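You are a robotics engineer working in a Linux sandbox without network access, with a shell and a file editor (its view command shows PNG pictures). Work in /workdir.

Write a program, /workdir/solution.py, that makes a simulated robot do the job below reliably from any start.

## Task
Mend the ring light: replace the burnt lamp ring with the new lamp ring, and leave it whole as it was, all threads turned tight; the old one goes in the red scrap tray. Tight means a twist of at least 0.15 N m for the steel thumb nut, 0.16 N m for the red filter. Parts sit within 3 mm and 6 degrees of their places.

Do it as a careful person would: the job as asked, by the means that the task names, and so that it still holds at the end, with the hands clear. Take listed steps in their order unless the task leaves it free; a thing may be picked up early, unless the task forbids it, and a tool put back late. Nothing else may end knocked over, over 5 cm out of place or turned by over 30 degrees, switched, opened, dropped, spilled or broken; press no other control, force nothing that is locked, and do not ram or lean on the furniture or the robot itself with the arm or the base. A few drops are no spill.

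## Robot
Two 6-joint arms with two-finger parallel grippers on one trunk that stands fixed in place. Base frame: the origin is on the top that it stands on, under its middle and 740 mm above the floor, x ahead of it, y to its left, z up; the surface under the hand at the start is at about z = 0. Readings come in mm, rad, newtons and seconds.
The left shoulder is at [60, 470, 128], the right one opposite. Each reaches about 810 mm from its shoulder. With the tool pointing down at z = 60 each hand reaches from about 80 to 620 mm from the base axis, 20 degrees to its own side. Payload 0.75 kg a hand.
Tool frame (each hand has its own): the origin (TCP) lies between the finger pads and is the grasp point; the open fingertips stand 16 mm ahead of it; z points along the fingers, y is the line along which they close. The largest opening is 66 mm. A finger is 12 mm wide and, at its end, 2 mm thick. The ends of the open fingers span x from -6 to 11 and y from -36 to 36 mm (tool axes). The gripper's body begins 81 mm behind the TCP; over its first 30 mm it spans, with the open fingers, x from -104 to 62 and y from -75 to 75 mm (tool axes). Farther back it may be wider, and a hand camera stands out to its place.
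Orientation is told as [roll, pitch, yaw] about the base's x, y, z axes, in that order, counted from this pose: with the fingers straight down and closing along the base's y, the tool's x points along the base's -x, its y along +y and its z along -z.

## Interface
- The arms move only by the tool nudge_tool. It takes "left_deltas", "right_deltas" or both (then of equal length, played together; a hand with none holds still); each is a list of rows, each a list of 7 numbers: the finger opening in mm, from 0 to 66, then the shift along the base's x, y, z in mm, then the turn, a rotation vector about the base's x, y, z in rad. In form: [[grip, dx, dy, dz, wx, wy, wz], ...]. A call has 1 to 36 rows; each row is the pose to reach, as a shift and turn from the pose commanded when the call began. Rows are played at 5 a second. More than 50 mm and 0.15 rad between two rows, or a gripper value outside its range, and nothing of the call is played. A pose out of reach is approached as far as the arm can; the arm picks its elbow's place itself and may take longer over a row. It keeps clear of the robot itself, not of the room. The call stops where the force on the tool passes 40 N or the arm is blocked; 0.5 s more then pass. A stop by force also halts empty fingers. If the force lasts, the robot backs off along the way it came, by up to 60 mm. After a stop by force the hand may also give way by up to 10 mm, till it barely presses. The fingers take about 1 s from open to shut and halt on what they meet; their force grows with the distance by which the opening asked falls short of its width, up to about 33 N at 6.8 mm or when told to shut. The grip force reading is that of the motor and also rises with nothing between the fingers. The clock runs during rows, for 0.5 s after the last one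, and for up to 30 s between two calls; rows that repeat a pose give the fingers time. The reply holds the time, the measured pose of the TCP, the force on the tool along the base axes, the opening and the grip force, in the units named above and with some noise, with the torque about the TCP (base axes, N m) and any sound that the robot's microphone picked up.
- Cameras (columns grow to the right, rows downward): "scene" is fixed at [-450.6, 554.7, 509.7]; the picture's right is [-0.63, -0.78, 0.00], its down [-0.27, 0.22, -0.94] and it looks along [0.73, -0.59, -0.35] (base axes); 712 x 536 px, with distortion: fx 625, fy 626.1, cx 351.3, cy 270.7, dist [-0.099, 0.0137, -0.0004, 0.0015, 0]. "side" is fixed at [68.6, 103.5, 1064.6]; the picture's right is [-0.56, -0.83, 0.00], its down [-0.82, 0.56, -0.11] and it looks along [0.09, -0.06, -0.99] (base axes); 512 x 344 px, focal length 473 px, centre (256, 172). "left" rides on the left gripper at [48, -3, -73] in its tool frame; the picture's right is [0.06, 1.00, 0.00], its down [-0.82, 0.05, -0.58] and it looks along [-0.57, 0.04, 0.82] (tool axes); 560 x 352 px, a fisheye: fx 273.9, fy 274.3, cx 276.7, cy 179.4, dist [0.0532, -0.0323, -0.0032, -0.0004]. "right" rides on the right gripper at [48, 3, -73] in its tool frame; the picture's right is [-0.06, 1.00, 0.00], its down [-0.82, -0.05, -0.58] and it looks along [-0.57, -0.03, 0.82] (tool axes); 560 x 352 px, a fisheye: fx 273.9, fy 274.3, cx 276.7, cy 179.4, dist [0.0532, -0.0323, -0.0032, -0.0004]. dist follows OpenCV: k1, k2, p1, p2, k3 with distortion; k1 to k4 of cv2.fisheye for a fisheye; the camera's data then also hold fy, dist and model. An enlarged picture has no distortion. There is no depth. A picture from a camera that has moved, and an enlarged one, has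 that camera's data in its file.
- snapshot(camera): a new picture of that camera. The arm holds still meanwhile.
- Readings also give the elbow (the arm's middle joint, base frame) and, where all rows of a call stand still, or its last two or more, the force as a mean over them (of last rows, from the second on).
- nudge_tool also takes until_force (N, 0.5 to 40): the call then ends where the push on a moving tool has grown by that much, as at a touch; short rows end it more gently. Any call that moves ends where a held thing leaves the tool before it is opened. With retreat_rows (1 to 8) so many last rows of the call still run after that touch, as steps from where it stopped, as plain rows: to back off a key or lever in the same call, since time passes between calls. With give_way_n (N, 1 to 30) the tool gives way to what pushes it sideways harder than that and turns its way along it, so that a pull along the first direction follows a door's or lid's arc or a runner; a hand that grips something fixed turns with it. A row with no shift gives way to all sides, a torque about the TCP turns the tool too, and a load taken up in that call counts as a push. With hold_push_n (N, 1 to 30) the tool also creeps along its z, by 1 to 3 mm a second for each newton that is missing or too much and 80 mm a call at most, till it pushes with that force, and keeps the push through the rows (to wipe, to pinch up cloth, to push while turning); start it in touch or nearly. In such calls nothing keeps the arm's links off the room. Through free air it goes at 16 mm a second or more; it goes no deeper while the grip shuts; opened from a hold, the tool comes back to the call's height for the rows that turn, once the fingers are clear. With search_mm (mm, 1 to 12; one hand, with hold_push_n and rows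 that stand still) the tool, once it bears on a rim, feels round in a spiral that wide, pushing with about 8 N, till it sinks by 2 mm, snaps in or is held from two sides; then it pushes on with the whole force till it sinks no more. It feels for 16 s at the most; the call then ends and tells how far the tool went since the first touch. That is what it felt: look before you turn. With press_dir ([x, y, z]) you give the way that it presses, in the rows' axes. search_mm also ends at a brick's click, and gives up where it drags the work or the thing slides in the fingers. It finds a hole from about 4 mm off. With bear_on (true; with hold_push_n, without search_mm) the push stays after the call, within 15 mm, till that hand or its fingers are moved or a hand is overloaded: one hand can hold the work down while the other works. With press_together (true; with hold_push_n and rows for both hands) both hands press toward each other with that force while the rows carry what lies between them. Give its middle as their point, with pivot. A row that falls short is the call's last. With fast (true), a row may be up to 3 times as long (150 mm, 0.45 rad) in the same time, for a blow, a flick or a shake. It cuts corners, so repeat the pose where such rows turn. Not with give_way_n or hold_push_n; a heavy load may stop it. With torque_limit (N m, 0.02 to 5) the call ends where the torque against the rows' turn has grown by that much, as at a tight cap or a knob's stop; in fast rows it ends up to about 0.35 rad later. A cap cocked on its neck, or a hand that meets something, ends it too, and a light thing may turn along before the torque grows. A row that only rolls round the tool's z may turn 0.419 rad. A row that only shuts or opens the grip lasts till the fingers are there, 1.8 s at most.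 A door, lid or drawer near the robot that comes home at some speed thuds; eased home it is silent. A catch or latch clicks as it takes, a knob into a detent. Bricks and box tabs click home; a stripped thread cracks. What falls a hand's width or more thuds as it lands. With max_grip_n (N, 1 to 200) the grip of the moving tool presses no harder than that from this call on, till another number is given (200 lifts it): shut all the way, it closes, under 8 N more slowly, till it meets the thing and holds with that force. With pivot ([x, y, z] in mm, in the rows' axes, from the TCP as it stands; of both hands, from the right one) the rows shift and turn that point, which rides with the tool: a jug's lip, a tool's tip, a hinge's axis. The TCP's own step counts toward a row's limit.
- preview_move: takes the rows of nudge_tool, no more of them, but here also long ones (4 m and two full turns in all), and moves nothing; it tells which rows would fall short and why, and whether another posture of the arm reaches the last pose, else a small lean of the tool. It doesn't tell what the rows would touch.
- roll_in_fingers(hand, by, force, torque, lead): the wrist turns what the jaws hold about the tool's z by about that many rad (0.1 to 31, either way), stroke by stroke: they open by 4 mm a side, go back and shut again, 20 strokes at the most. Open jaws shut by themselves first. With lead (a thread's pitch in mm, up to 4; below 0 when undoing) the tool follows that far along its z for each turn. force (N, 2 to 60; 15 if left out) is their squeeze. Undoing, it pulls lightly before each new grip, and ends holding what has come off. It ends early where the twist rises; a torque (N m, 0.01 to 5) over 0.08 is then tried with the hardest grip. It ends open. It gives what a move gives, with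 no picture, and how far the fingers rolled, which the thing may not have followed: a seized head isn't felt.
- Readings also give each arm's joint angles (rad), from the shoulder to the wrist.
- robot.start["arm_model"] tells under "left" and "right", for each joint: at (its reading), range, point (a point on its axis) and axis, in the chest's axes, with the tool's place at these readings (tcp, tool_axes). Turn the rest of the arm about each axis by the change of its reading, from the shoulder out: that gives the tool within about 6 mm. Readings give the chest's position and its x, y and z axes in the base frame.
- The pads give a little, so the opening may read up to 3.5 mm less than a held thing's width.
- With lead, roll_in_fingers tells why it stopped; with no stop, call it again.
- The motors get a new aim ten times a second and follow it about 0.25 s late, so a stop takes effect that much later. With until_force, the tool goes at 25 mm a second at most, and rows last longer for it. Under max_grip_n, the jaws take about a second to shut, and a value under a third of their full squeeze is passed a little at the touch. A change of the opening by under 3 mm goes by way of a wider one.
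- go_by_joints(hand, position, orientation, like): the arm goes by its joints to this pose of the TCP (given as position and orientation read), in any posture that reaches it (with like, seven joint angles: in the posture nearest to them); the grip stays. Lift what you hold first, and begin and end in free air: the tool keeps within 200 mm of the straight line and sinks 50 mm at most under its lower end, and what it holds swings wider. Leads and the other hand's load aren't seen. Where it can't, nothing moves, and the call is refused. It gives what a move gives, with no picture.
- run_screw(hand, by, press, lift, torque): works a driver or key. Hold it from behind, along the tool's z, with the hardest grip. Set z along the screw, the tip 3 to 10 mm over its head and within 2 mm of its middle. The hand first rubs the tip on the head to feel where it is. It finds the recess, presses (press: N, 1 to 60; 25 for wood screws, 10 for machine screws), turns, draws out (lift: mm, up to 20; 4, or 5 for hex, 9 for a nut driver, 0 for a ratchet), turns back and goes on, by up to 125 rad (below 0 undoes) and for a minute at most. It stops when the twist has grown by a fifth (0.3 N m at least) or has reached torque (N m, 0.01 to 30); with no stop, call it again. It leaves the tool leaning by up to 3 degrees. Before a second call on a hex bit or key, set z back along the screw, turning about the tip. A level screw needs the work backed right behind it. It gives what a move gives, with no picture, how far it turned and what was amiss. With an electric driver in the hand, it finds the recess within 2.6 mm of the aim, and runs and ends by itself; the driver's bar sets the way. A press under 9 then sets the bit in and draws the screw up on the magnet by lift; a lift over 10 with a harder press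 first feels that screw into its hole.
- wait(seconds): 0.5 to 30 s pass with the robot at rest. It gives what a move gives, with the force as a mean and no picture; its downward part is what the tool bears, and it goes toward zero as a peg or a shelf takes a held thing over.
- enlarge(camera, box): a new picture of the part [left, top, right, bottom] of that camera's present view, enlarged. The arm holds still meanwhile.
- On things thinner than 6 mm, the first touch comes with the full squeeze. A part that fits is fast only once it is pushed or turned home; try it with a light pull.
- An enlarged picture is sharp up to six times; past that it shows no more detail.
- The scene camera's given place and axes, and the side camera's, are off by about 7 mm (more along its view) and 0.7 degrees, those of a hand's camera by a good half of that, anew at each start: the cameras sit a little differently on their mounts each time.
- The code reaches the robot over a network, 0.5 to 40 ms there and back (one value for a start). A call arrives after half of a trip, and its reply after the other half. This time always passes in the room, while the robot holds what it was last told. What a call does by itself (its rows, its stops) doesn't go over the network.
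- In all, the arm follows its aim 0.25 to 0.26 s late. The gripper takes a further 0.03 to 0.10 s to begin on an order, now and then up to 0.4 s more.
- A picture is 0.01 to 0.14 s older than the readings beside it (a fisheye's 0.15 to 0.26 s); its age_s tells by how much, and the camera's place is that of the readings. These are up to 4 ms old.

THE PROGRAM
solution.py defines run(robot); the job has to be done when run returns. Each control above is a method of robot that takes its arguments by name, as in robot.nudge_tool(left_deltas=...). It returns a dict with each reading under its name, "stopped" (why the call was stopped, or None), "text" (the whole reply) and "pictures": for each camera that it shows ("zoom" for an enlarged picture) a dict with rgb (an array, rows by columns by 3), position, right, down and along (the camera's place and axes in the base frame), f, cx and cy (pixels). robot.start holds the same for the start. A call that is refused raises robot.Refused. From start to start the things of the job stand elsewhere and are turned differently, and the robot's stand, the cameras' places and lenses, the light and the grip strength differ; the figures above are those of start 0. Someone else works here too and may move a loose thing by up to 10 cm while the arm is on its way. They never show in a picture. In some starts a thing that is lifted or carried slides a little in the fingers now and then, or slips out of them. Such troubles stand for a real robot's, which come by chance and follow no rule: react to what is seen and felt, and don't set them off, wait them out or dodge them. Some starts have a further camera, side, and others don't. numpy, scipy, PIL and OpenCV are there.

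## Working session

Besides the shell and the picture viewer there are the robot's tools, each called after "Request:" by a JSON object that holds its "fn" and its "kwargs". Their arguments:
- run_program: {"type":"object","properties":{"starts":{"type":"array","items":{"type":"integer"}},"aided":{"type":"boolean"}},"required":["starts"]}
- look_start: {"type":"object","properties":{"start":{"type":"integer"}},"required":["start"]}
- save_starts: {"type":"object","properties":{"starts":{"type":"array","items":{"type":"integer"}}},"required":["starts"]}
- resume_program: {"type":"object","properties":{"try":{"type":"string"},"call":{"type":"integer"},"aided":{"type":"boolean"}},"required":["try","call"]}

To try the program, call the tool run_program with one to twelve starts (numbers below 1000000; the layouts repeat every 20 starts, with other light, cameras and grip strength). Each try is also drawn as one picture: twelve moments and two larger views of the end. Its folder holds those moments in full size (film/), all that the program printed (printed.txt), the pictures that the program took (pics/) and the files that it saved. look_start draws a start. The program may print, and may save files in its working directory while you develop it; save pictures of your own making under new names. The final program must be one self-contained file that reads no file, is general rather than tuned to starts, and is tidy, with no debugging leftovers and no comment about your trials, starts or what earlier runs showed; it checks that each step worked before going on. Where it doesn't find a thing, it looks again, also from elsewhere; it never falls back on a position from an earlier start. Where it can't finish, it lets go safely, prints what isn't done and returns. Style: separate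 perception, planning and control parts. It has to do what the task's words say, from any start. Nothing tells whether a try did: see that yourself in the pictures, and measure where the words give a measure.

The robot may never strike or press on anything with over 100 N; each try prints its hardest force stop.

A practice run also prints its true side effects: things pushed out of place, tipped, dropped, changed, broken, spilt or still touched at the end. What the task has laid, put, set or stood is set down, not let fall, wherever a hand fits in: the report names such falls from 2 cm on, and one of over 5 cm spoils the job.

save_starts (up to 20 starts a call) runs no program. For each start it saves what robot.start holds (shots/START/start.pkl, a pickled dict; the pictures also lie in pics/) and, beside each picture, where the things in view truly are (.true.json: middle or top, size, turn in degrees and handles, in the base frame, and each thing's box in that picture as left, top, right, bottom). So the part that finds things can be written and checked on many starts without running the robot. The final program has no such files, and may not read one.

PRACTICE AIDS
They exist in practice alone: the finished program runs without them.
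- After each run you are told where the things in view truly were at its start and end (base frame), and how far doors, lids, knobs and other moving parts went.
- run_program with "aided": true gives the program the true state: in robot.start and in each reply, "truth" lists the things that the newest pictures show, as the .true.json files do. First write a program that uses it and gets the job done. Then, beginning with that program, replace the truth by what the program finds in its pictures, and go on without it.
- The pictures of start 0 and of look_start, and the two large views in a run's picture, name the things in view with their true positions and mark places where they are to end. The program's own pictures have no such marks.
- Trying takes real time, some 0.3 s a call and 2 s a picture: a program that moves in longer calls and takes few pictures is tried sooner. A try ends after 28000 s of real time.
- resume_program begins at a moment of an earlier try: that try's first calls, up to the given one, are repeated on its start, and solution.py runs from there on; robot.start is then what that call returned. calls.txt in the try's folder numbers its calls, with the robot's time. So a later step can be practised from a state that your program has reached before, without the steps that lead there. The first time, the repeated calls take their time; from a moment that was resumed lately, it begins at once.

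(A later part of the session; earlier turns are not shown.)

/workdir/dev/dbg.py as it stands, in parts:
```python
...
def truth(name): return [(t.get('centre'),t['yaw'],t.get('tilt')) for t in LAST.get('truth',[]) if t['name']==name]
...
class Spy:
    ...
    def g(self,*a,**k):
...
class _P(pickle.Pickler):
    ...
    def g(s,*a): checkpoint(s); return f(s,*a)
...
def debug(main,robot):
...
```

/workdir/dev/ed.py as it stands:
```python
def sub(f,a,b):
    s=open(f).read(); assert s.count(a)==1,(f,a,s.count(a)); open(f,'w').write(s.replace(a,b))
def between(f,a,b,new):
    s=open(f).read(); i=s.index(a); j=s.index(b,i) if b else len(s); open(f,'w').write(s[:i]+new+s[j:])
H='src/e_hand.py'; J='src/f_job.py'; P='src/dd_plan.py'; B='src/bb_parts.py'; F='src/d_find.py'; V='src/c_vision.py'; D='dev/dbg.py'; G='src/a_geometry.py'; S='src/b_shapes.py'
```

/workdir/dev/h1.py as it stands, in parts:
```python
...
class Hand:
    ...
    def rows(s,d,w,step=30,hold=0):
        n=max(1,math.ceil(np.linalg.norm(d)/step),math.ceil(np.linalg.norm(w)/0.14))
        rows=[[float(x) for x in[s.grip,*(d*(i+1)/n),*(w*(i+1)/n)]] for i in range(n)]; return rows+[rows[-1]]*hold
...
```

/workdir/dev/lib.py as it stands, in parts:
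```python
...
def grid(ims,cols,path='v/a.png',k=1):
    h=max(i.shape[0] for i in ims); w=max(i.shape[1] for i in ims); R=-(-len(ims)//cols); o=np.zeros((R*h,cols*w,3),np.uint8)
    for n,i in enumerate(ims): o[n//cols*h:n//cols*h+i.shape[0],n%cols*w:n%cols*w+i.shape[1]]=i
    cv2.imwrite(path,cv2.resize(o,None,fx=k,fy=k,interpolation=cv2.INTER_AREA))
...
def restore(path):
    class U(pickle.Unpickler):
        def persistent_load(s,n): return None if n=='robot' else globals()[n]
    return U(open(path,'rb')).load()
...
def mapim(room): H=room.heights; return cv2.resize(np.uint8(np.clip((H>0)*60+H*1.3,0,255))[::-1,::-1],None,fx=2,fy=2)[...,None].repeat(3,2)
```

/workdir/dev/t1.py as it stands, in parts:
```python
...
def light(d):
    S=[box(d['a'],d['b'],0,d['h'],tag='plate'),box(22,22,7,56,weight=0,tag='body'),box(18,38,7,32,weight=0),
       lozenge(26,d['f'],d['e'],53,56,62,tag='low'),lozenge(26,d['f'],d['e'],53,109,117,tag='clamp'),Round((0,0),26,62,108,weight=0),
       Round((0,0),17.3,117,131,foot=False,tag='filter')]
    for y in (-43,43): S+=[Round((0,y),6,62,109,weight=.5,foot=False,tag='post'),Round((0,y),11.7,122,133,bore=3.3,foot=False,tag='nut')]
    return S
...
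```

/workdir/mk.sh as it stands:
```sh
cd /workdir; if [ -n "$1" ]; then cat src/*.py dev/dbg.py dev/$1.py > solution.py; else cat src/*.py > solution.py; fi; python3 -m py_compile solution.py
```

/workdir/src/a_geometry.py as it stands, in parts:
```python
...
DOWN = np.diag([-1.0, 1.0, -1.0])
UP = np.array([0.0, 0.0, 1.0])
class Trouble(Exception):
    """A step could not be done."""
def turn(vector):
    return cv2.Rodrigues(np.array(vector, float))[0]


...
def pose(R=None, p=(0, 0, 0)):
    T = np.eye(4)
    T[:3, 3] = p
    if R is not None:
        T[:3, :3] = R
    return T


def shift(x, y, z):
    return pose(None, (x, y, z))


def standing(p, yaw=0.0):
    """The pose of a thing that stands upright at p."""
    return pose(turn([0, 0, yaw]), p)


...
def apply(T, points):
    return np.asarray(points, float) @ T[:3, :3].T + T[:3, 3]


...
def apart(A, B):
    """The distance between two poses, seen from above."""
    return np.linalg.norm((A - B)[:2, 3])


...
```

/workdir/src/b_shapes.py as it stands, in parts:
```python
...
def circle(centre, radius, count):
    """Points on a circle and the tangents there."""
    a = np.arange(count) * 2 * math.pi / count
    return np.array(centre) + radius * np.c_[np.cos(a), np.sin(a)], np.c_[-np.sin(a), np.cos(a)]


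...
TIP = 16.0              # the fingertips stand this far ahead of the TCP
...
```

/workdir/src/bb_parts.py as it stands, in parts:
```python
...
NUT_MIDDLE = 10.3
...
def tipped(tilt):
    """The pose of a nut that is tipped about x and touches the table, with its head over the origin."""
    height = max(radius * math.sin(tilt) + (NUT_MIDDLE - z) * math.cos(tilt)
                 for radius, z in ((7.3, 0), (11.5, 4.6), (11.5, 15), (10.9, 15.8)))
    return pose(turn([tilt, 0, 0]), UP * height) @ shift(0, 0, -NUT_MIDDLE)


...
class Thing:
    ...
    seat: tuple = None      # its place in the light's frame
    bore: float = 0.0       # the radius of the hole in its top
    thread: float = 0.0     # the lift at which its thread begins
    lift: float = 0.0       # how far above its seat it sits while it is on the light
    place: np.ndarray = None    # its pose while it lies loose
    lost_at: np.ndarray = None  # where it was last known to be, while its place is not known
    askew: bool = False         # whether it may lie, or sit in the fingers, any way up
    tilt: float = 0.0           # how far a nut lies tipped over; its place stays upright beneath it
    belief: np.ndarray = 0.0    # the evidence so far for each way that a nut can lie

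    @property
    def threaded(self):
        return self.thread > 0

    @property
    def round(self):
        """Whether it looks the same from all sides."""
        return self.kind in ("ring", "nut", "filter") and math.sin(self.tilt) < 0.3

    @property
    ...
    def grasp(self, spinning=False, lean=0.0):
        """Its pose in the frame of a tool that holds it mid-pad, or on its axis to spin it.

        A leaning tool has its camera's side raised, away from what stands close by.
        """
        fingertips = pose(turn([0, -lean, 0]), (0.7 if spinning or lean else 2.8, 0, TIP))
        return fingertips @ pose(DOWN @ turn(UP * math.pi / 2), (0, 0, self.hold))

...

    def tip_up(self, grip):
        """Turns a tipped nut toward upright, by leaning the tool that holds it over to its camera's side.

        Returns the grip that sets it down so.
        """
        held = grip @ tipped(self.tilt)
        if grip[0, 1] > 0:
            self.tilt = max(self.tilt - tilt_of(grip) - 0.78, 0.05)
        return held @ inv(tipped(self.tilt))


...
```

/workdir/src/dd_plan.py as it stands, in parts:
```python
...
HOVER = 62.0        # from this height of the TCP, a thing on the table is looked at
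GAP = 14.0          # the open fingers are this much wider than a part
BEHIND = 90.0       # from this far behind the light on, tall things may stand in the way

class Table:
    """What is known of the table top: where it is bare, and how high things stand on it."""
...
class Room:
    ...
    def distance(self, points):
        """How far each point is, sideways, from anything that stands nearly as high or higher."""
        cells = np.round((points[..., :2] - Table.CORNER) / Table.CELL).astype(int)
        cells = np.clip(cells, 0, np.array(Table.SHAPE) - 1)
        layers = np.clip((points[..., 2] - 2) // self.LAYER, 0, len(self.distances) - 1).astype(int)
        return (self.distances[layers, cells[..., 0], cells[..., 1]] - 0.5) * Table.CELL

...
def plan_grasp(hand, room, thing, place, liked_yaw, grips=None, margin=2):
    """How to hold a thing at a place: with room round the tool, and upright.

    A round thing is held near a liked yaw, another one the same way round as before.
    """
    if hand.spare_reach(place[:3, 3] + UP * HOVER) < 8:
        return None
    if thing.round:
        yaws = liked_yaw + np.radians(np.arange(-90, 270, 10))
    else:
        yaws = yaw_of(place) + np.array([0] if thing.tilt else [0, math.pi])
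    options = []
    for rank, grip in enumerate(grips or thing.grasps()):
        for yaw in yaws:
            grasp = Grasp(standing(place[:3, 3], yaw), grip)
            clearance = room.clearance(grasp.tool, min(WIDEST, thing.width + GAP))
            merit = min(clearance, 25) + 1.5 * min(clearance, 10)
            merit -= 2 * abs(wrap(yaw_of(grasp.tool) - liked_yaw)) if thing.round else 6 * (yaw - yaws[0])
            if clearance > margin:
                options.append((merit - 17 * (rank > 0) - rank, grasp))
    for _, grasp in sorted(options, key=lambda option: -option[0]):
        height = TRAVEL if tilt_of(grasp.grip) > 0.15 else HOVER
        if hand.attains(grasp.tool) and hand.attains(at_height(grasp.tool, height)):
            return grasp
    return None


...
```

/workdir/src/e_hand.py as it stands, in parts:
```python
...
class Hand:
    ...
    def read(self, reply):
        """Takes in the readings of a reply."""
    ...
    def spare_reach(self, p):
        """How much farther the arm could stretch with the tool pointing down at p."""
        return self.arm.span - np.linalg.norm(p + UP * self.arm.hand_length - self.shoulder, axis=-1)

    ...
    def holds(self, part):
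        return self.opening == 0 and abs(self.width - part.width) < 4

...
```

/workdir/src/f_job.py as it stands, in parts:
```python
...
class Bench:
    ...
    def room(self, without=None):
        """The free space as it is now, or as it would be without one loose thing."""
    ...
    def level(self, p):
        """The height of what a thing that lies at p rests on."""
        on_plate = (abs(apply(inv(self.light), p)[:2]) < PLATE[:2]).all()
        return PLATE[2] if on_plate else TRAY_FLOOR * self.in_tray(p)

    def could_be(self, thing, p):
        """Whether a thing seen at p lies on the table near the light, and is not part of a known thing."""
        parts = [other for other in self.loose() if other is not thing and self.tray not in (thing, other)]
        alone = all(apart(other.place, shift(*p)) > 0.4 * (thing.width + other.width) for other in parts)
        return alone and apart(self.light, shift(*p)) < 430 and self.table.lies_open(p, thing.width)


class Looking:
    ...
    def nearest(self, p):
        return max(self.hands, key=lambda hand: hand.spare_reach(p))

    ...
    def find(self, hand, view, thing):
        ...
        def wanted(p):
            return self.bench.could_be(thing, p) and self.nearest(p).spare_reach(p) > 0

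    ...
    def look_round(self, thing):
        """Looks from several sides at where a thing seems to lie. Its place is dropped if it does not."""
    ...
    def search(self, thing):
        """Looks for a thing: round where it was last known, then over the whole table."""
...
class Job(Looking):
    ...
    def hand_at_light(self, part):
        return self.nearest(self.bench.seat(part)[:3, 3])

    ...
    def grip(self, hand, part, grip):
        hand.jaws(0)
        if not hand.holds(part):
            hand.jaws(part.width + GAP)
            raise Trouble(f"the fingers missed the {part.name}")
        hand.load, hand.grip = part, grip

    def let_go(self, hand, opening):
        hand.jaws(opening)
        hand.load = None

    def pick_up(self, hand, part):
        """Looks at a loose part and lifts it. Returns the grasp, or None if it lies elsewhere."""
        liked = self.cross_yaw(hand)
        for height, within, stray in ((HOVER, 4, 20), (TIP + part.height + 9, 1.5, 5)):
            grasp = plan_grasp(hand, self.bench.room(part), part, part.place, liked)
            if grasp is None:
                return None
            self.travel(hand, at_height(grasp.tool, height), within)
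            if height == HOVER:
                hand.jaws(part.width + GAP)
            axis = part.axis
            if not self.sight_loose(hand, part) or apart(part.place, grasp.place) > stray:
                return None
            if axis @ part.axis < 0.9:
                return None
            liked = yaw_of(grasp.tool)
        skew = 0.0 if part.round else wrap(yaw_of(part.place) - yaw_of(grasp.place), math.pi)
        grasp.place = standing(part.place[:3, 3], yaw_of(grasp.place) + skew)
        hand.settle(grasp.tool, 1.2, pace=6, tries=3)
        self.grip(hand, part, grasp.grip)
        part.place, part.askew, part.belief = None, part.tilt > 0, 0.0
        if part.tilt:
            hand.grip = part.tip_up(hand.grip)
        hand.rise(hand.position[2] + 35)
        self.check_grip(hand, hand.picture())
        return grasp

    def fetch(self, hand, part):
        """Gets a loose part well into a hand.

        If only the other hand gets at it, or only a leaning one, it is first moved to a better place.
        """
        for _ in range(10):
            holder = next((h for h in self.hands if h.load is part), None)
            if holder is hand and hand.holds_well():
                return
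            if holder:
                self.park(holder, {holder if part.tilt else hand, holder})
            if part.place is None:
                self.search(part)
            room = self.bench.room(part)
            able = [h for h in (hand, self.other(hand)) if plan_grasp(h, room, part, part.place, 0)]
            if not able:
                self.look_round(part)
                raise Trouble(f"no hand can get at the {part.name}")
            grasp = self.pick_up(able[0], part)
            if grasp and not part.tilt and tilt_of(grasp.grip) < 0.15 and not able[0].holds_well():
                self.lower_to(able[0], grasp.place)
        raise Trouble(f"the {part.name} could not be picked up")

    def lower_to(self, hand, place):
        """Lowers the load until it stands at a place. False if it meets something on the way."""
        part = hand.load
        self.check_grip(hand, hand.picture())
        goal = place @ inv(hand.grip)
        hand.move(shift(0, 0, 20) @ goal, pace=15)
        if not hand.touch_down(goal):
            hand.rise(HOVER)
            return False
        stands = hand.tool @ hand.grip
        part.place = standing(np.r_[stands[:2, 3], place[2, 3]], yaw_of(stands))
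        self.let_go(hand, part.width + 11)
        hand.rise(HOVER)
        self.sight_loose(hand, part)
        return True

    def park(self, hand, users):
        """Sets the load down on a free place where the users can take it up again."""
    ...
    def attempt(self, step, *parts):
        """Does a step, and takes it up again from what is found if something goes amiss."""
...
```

View /workdir/v/a.png

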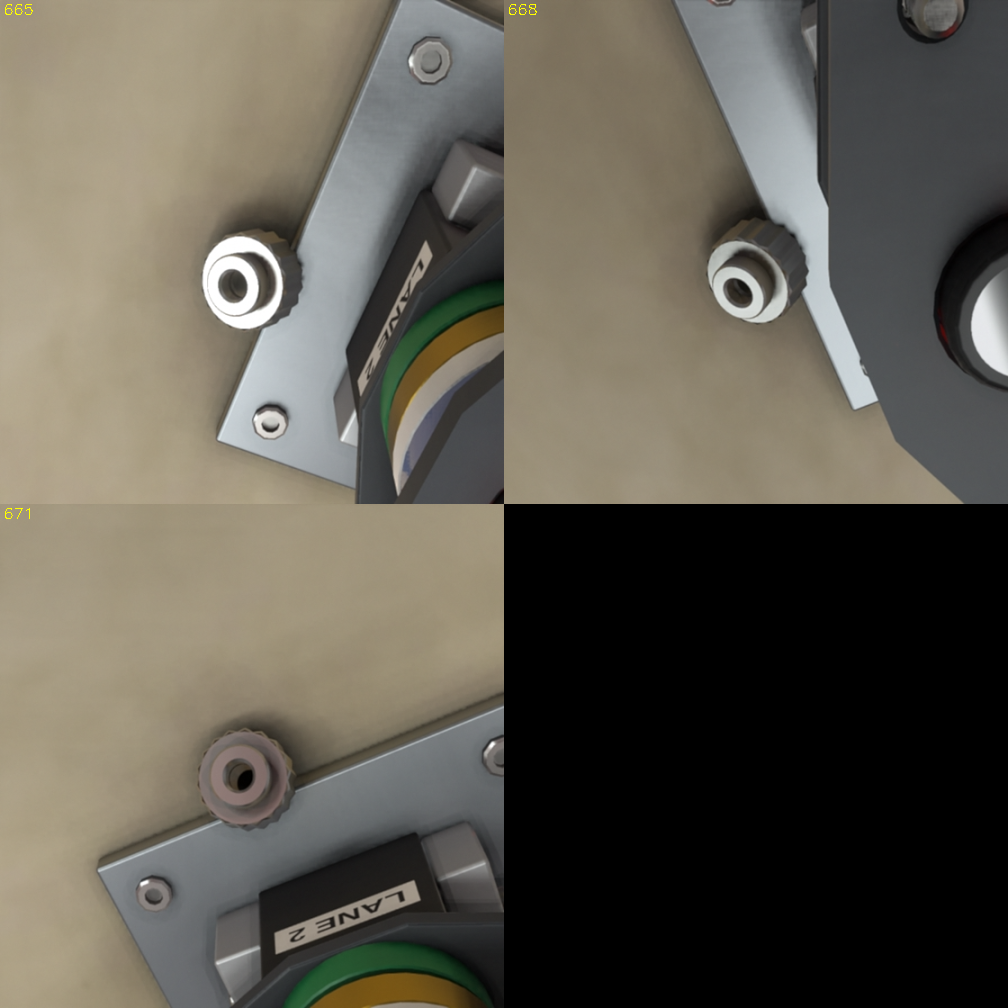

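```bash
cd /workdir; cat > dev/t72.py <<'EOF'
import glob,re,pickle,os
n=0; rows=[]
for r in sorted(glob.glob('runs/0[123]*')):
    if not os.path.exists(r+'/log.txt'): continue
    T=open(r+'/log.txt').read()
    if 'DROPPED' in T or 'put_on' not in T and 'take_off' not in T: continue
    n+=1; L=T.split('\n'); pr=open(r+'/printed.txt').read()
    for i,l in enumerate(L):
        if 'left the tool' in l and 'STOPPED' in l or re.search(r'! \w+ the .* is not in the fingers',l):
            pos=re.findall(r'\[([-\d., ]+)\]',l); side=1 if 'right hand' in l else 0
            for k in L[i:i+12]:
                m=re.search(r'> locate (.*)',k)
                if m:
                    name=m.group(1); tr=next((re.findall(r'\(\[.*?\], [-\d.]+, \d+\)',x) for x in L[i:i+200] if ('find '+name in x or 'grip' in x) and '([' in x),None)
                    rows.append((r[5:],name,pos[2+side] if len(pos)>3 else '',tr,'mended' in pr or '[]' in pr)); break
print(n,len(rows))
for x in rows: print(*x)
EOF
python3 dev/t72.py | cut -c1-200
```

```text
130 28
016_start2 polariser ring  ['([311.0, 29.0, 141.0], -87.0, 0)'] False
016_start9 left thumb nut  ['([360.0, 123.0, 144.0], 96.0, 1)', '([310.0, 235.0, 8.0], -132.0, 0)'] False
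016_start9 left thumb nut  None False
016_start9 left thumb nut  None False
021_start46 lamp clamp 314.8, 329.7, 55.8 ['([314.0, 331.0, 4.0], -90.0, 0)'] True
021_start55 reflector ring 415.6, 276.4, 53.3 ['([413.0, 285.0, 6.0], -90.0, 0)'] False
021_start56 left thumb nut 245.3, 157.3, 169.2 ['([-110.0, -89.0, 12.0], 24.0, 90)', '([285.0, -126.0, 8.0], 38.0, 0)'] False
021_start62 reflector ring  ['([310.0, 31.0, 145.0], -88.0, 0)'] False
022_start50 left thumb nut 364.0, 67.4, 170.7 ['([285.0, 72.0, 8.0], 32.0, 0)', '([73.0, 156.0, 8.0], 19.0, 0)'] False
022_start62 reflector ring 380.7, 100.1, 163.1 ['([479.0, 93.0, 6.0], -63.0, 0)'] True
023_start50 polariser ring 206.2, 75.3, 161.9 ['([210.0, 80.0, 141.0], -86.0, 0)'] True
023_start62 reflector ring 402.4, 189.2, 164.8 ['([346.0, 126.0, 6.0], -89.0, 0)'] True
023_start62 reflector ring 385.9, 180.7, 160.7 ['([386.0, 240.0, 6.0], 92.0, 0)'] True
023_start62 lamp clamp 229.1, 160.3, 50.7 ['([232.0, 171.0, 4.0], 90.0, 0)'] True
023_start77 lamp clamp 185.5, 227.0, 50.8 ['([181.0, 223.0, 4.0], -90.0, 0)'] False
024_start46 left thumb nut 233.2, 188.8, 172.2 ['([134.0, 444.0, 8.0], 127.0, 180)', '([305.0, 232.0, 8.0], -91.0, 0)'] False
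024_start60 polariser ring 267.5, 81.1, 155.5 ['([260.0, 79.0, 145.0], -90.0, 0)'] True
025_start83 left thumb nut 218.9, 107.4, 169.2 ['([335.0, 103.0, 12.0], -101.0, 90)', '([413.0, -91.0, 8.0], 65.0, 0)'] False
025_start88 lamp clamp 153.9, -140.3, 57.6 ['([151.0, -138.0, 4.0], -81.0, 0)'] True
025_start88 right thumb nut 249.3, -130.0, 34.1 ['([360.0, 23.0, 125.0], 124.0, 0)', '([250.0, -150.0, 8.0], -22.0, 0)'] True
032_start130 right thumb nut 74.1, 160.0, 44.6 ['([210.0, 123.0, 125.0], -90.0, 0)', '([80.0, 160.0, 11.0], -6.0, 44)'] True
032_start130 left thumb nut 319.7, 111.9, 166.5 ['([131.0, 267.0, 8.0], 77.0, 180)', '([80.0, 160.0, 11.0], -6.0, 44)'] True
032_start130 left thumb nut 200.1, 248.8, 36.5 ['([191.0, 249.0, 8.0], -38.0, 0)', '([80.0, 160.0, 11.0], -6.0, 44)'] True
033_start138 right thumb nut  ['([210.0, 123.0, 125.0], -90.0, 0)', '([229.0, 230.0, 8.0], 96.0, 0)'] True
033_start138 lamp clamp 281.3, 310.3, 52.0 ['([283.0, 312.0, 4.0], -90.0, 0)'] True
033_start145 reflector ring 260.5, 75.5, 153.5 ['([260.0, 81.0, 145.0], -90.0, 0)'] True
035_start156 left thumb nut 207.1, 94.1, 169.4 ['([207.0, 17.0, 13.0], -26.0, 152)', '([305.0, -121.0, 8.0], 48.0, 0)'] False
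035_start156 lamp clamp 129.6, 167.1, 52.3 ['([137.0, 172.0, 4.0], -89.0, 0)'] False
```

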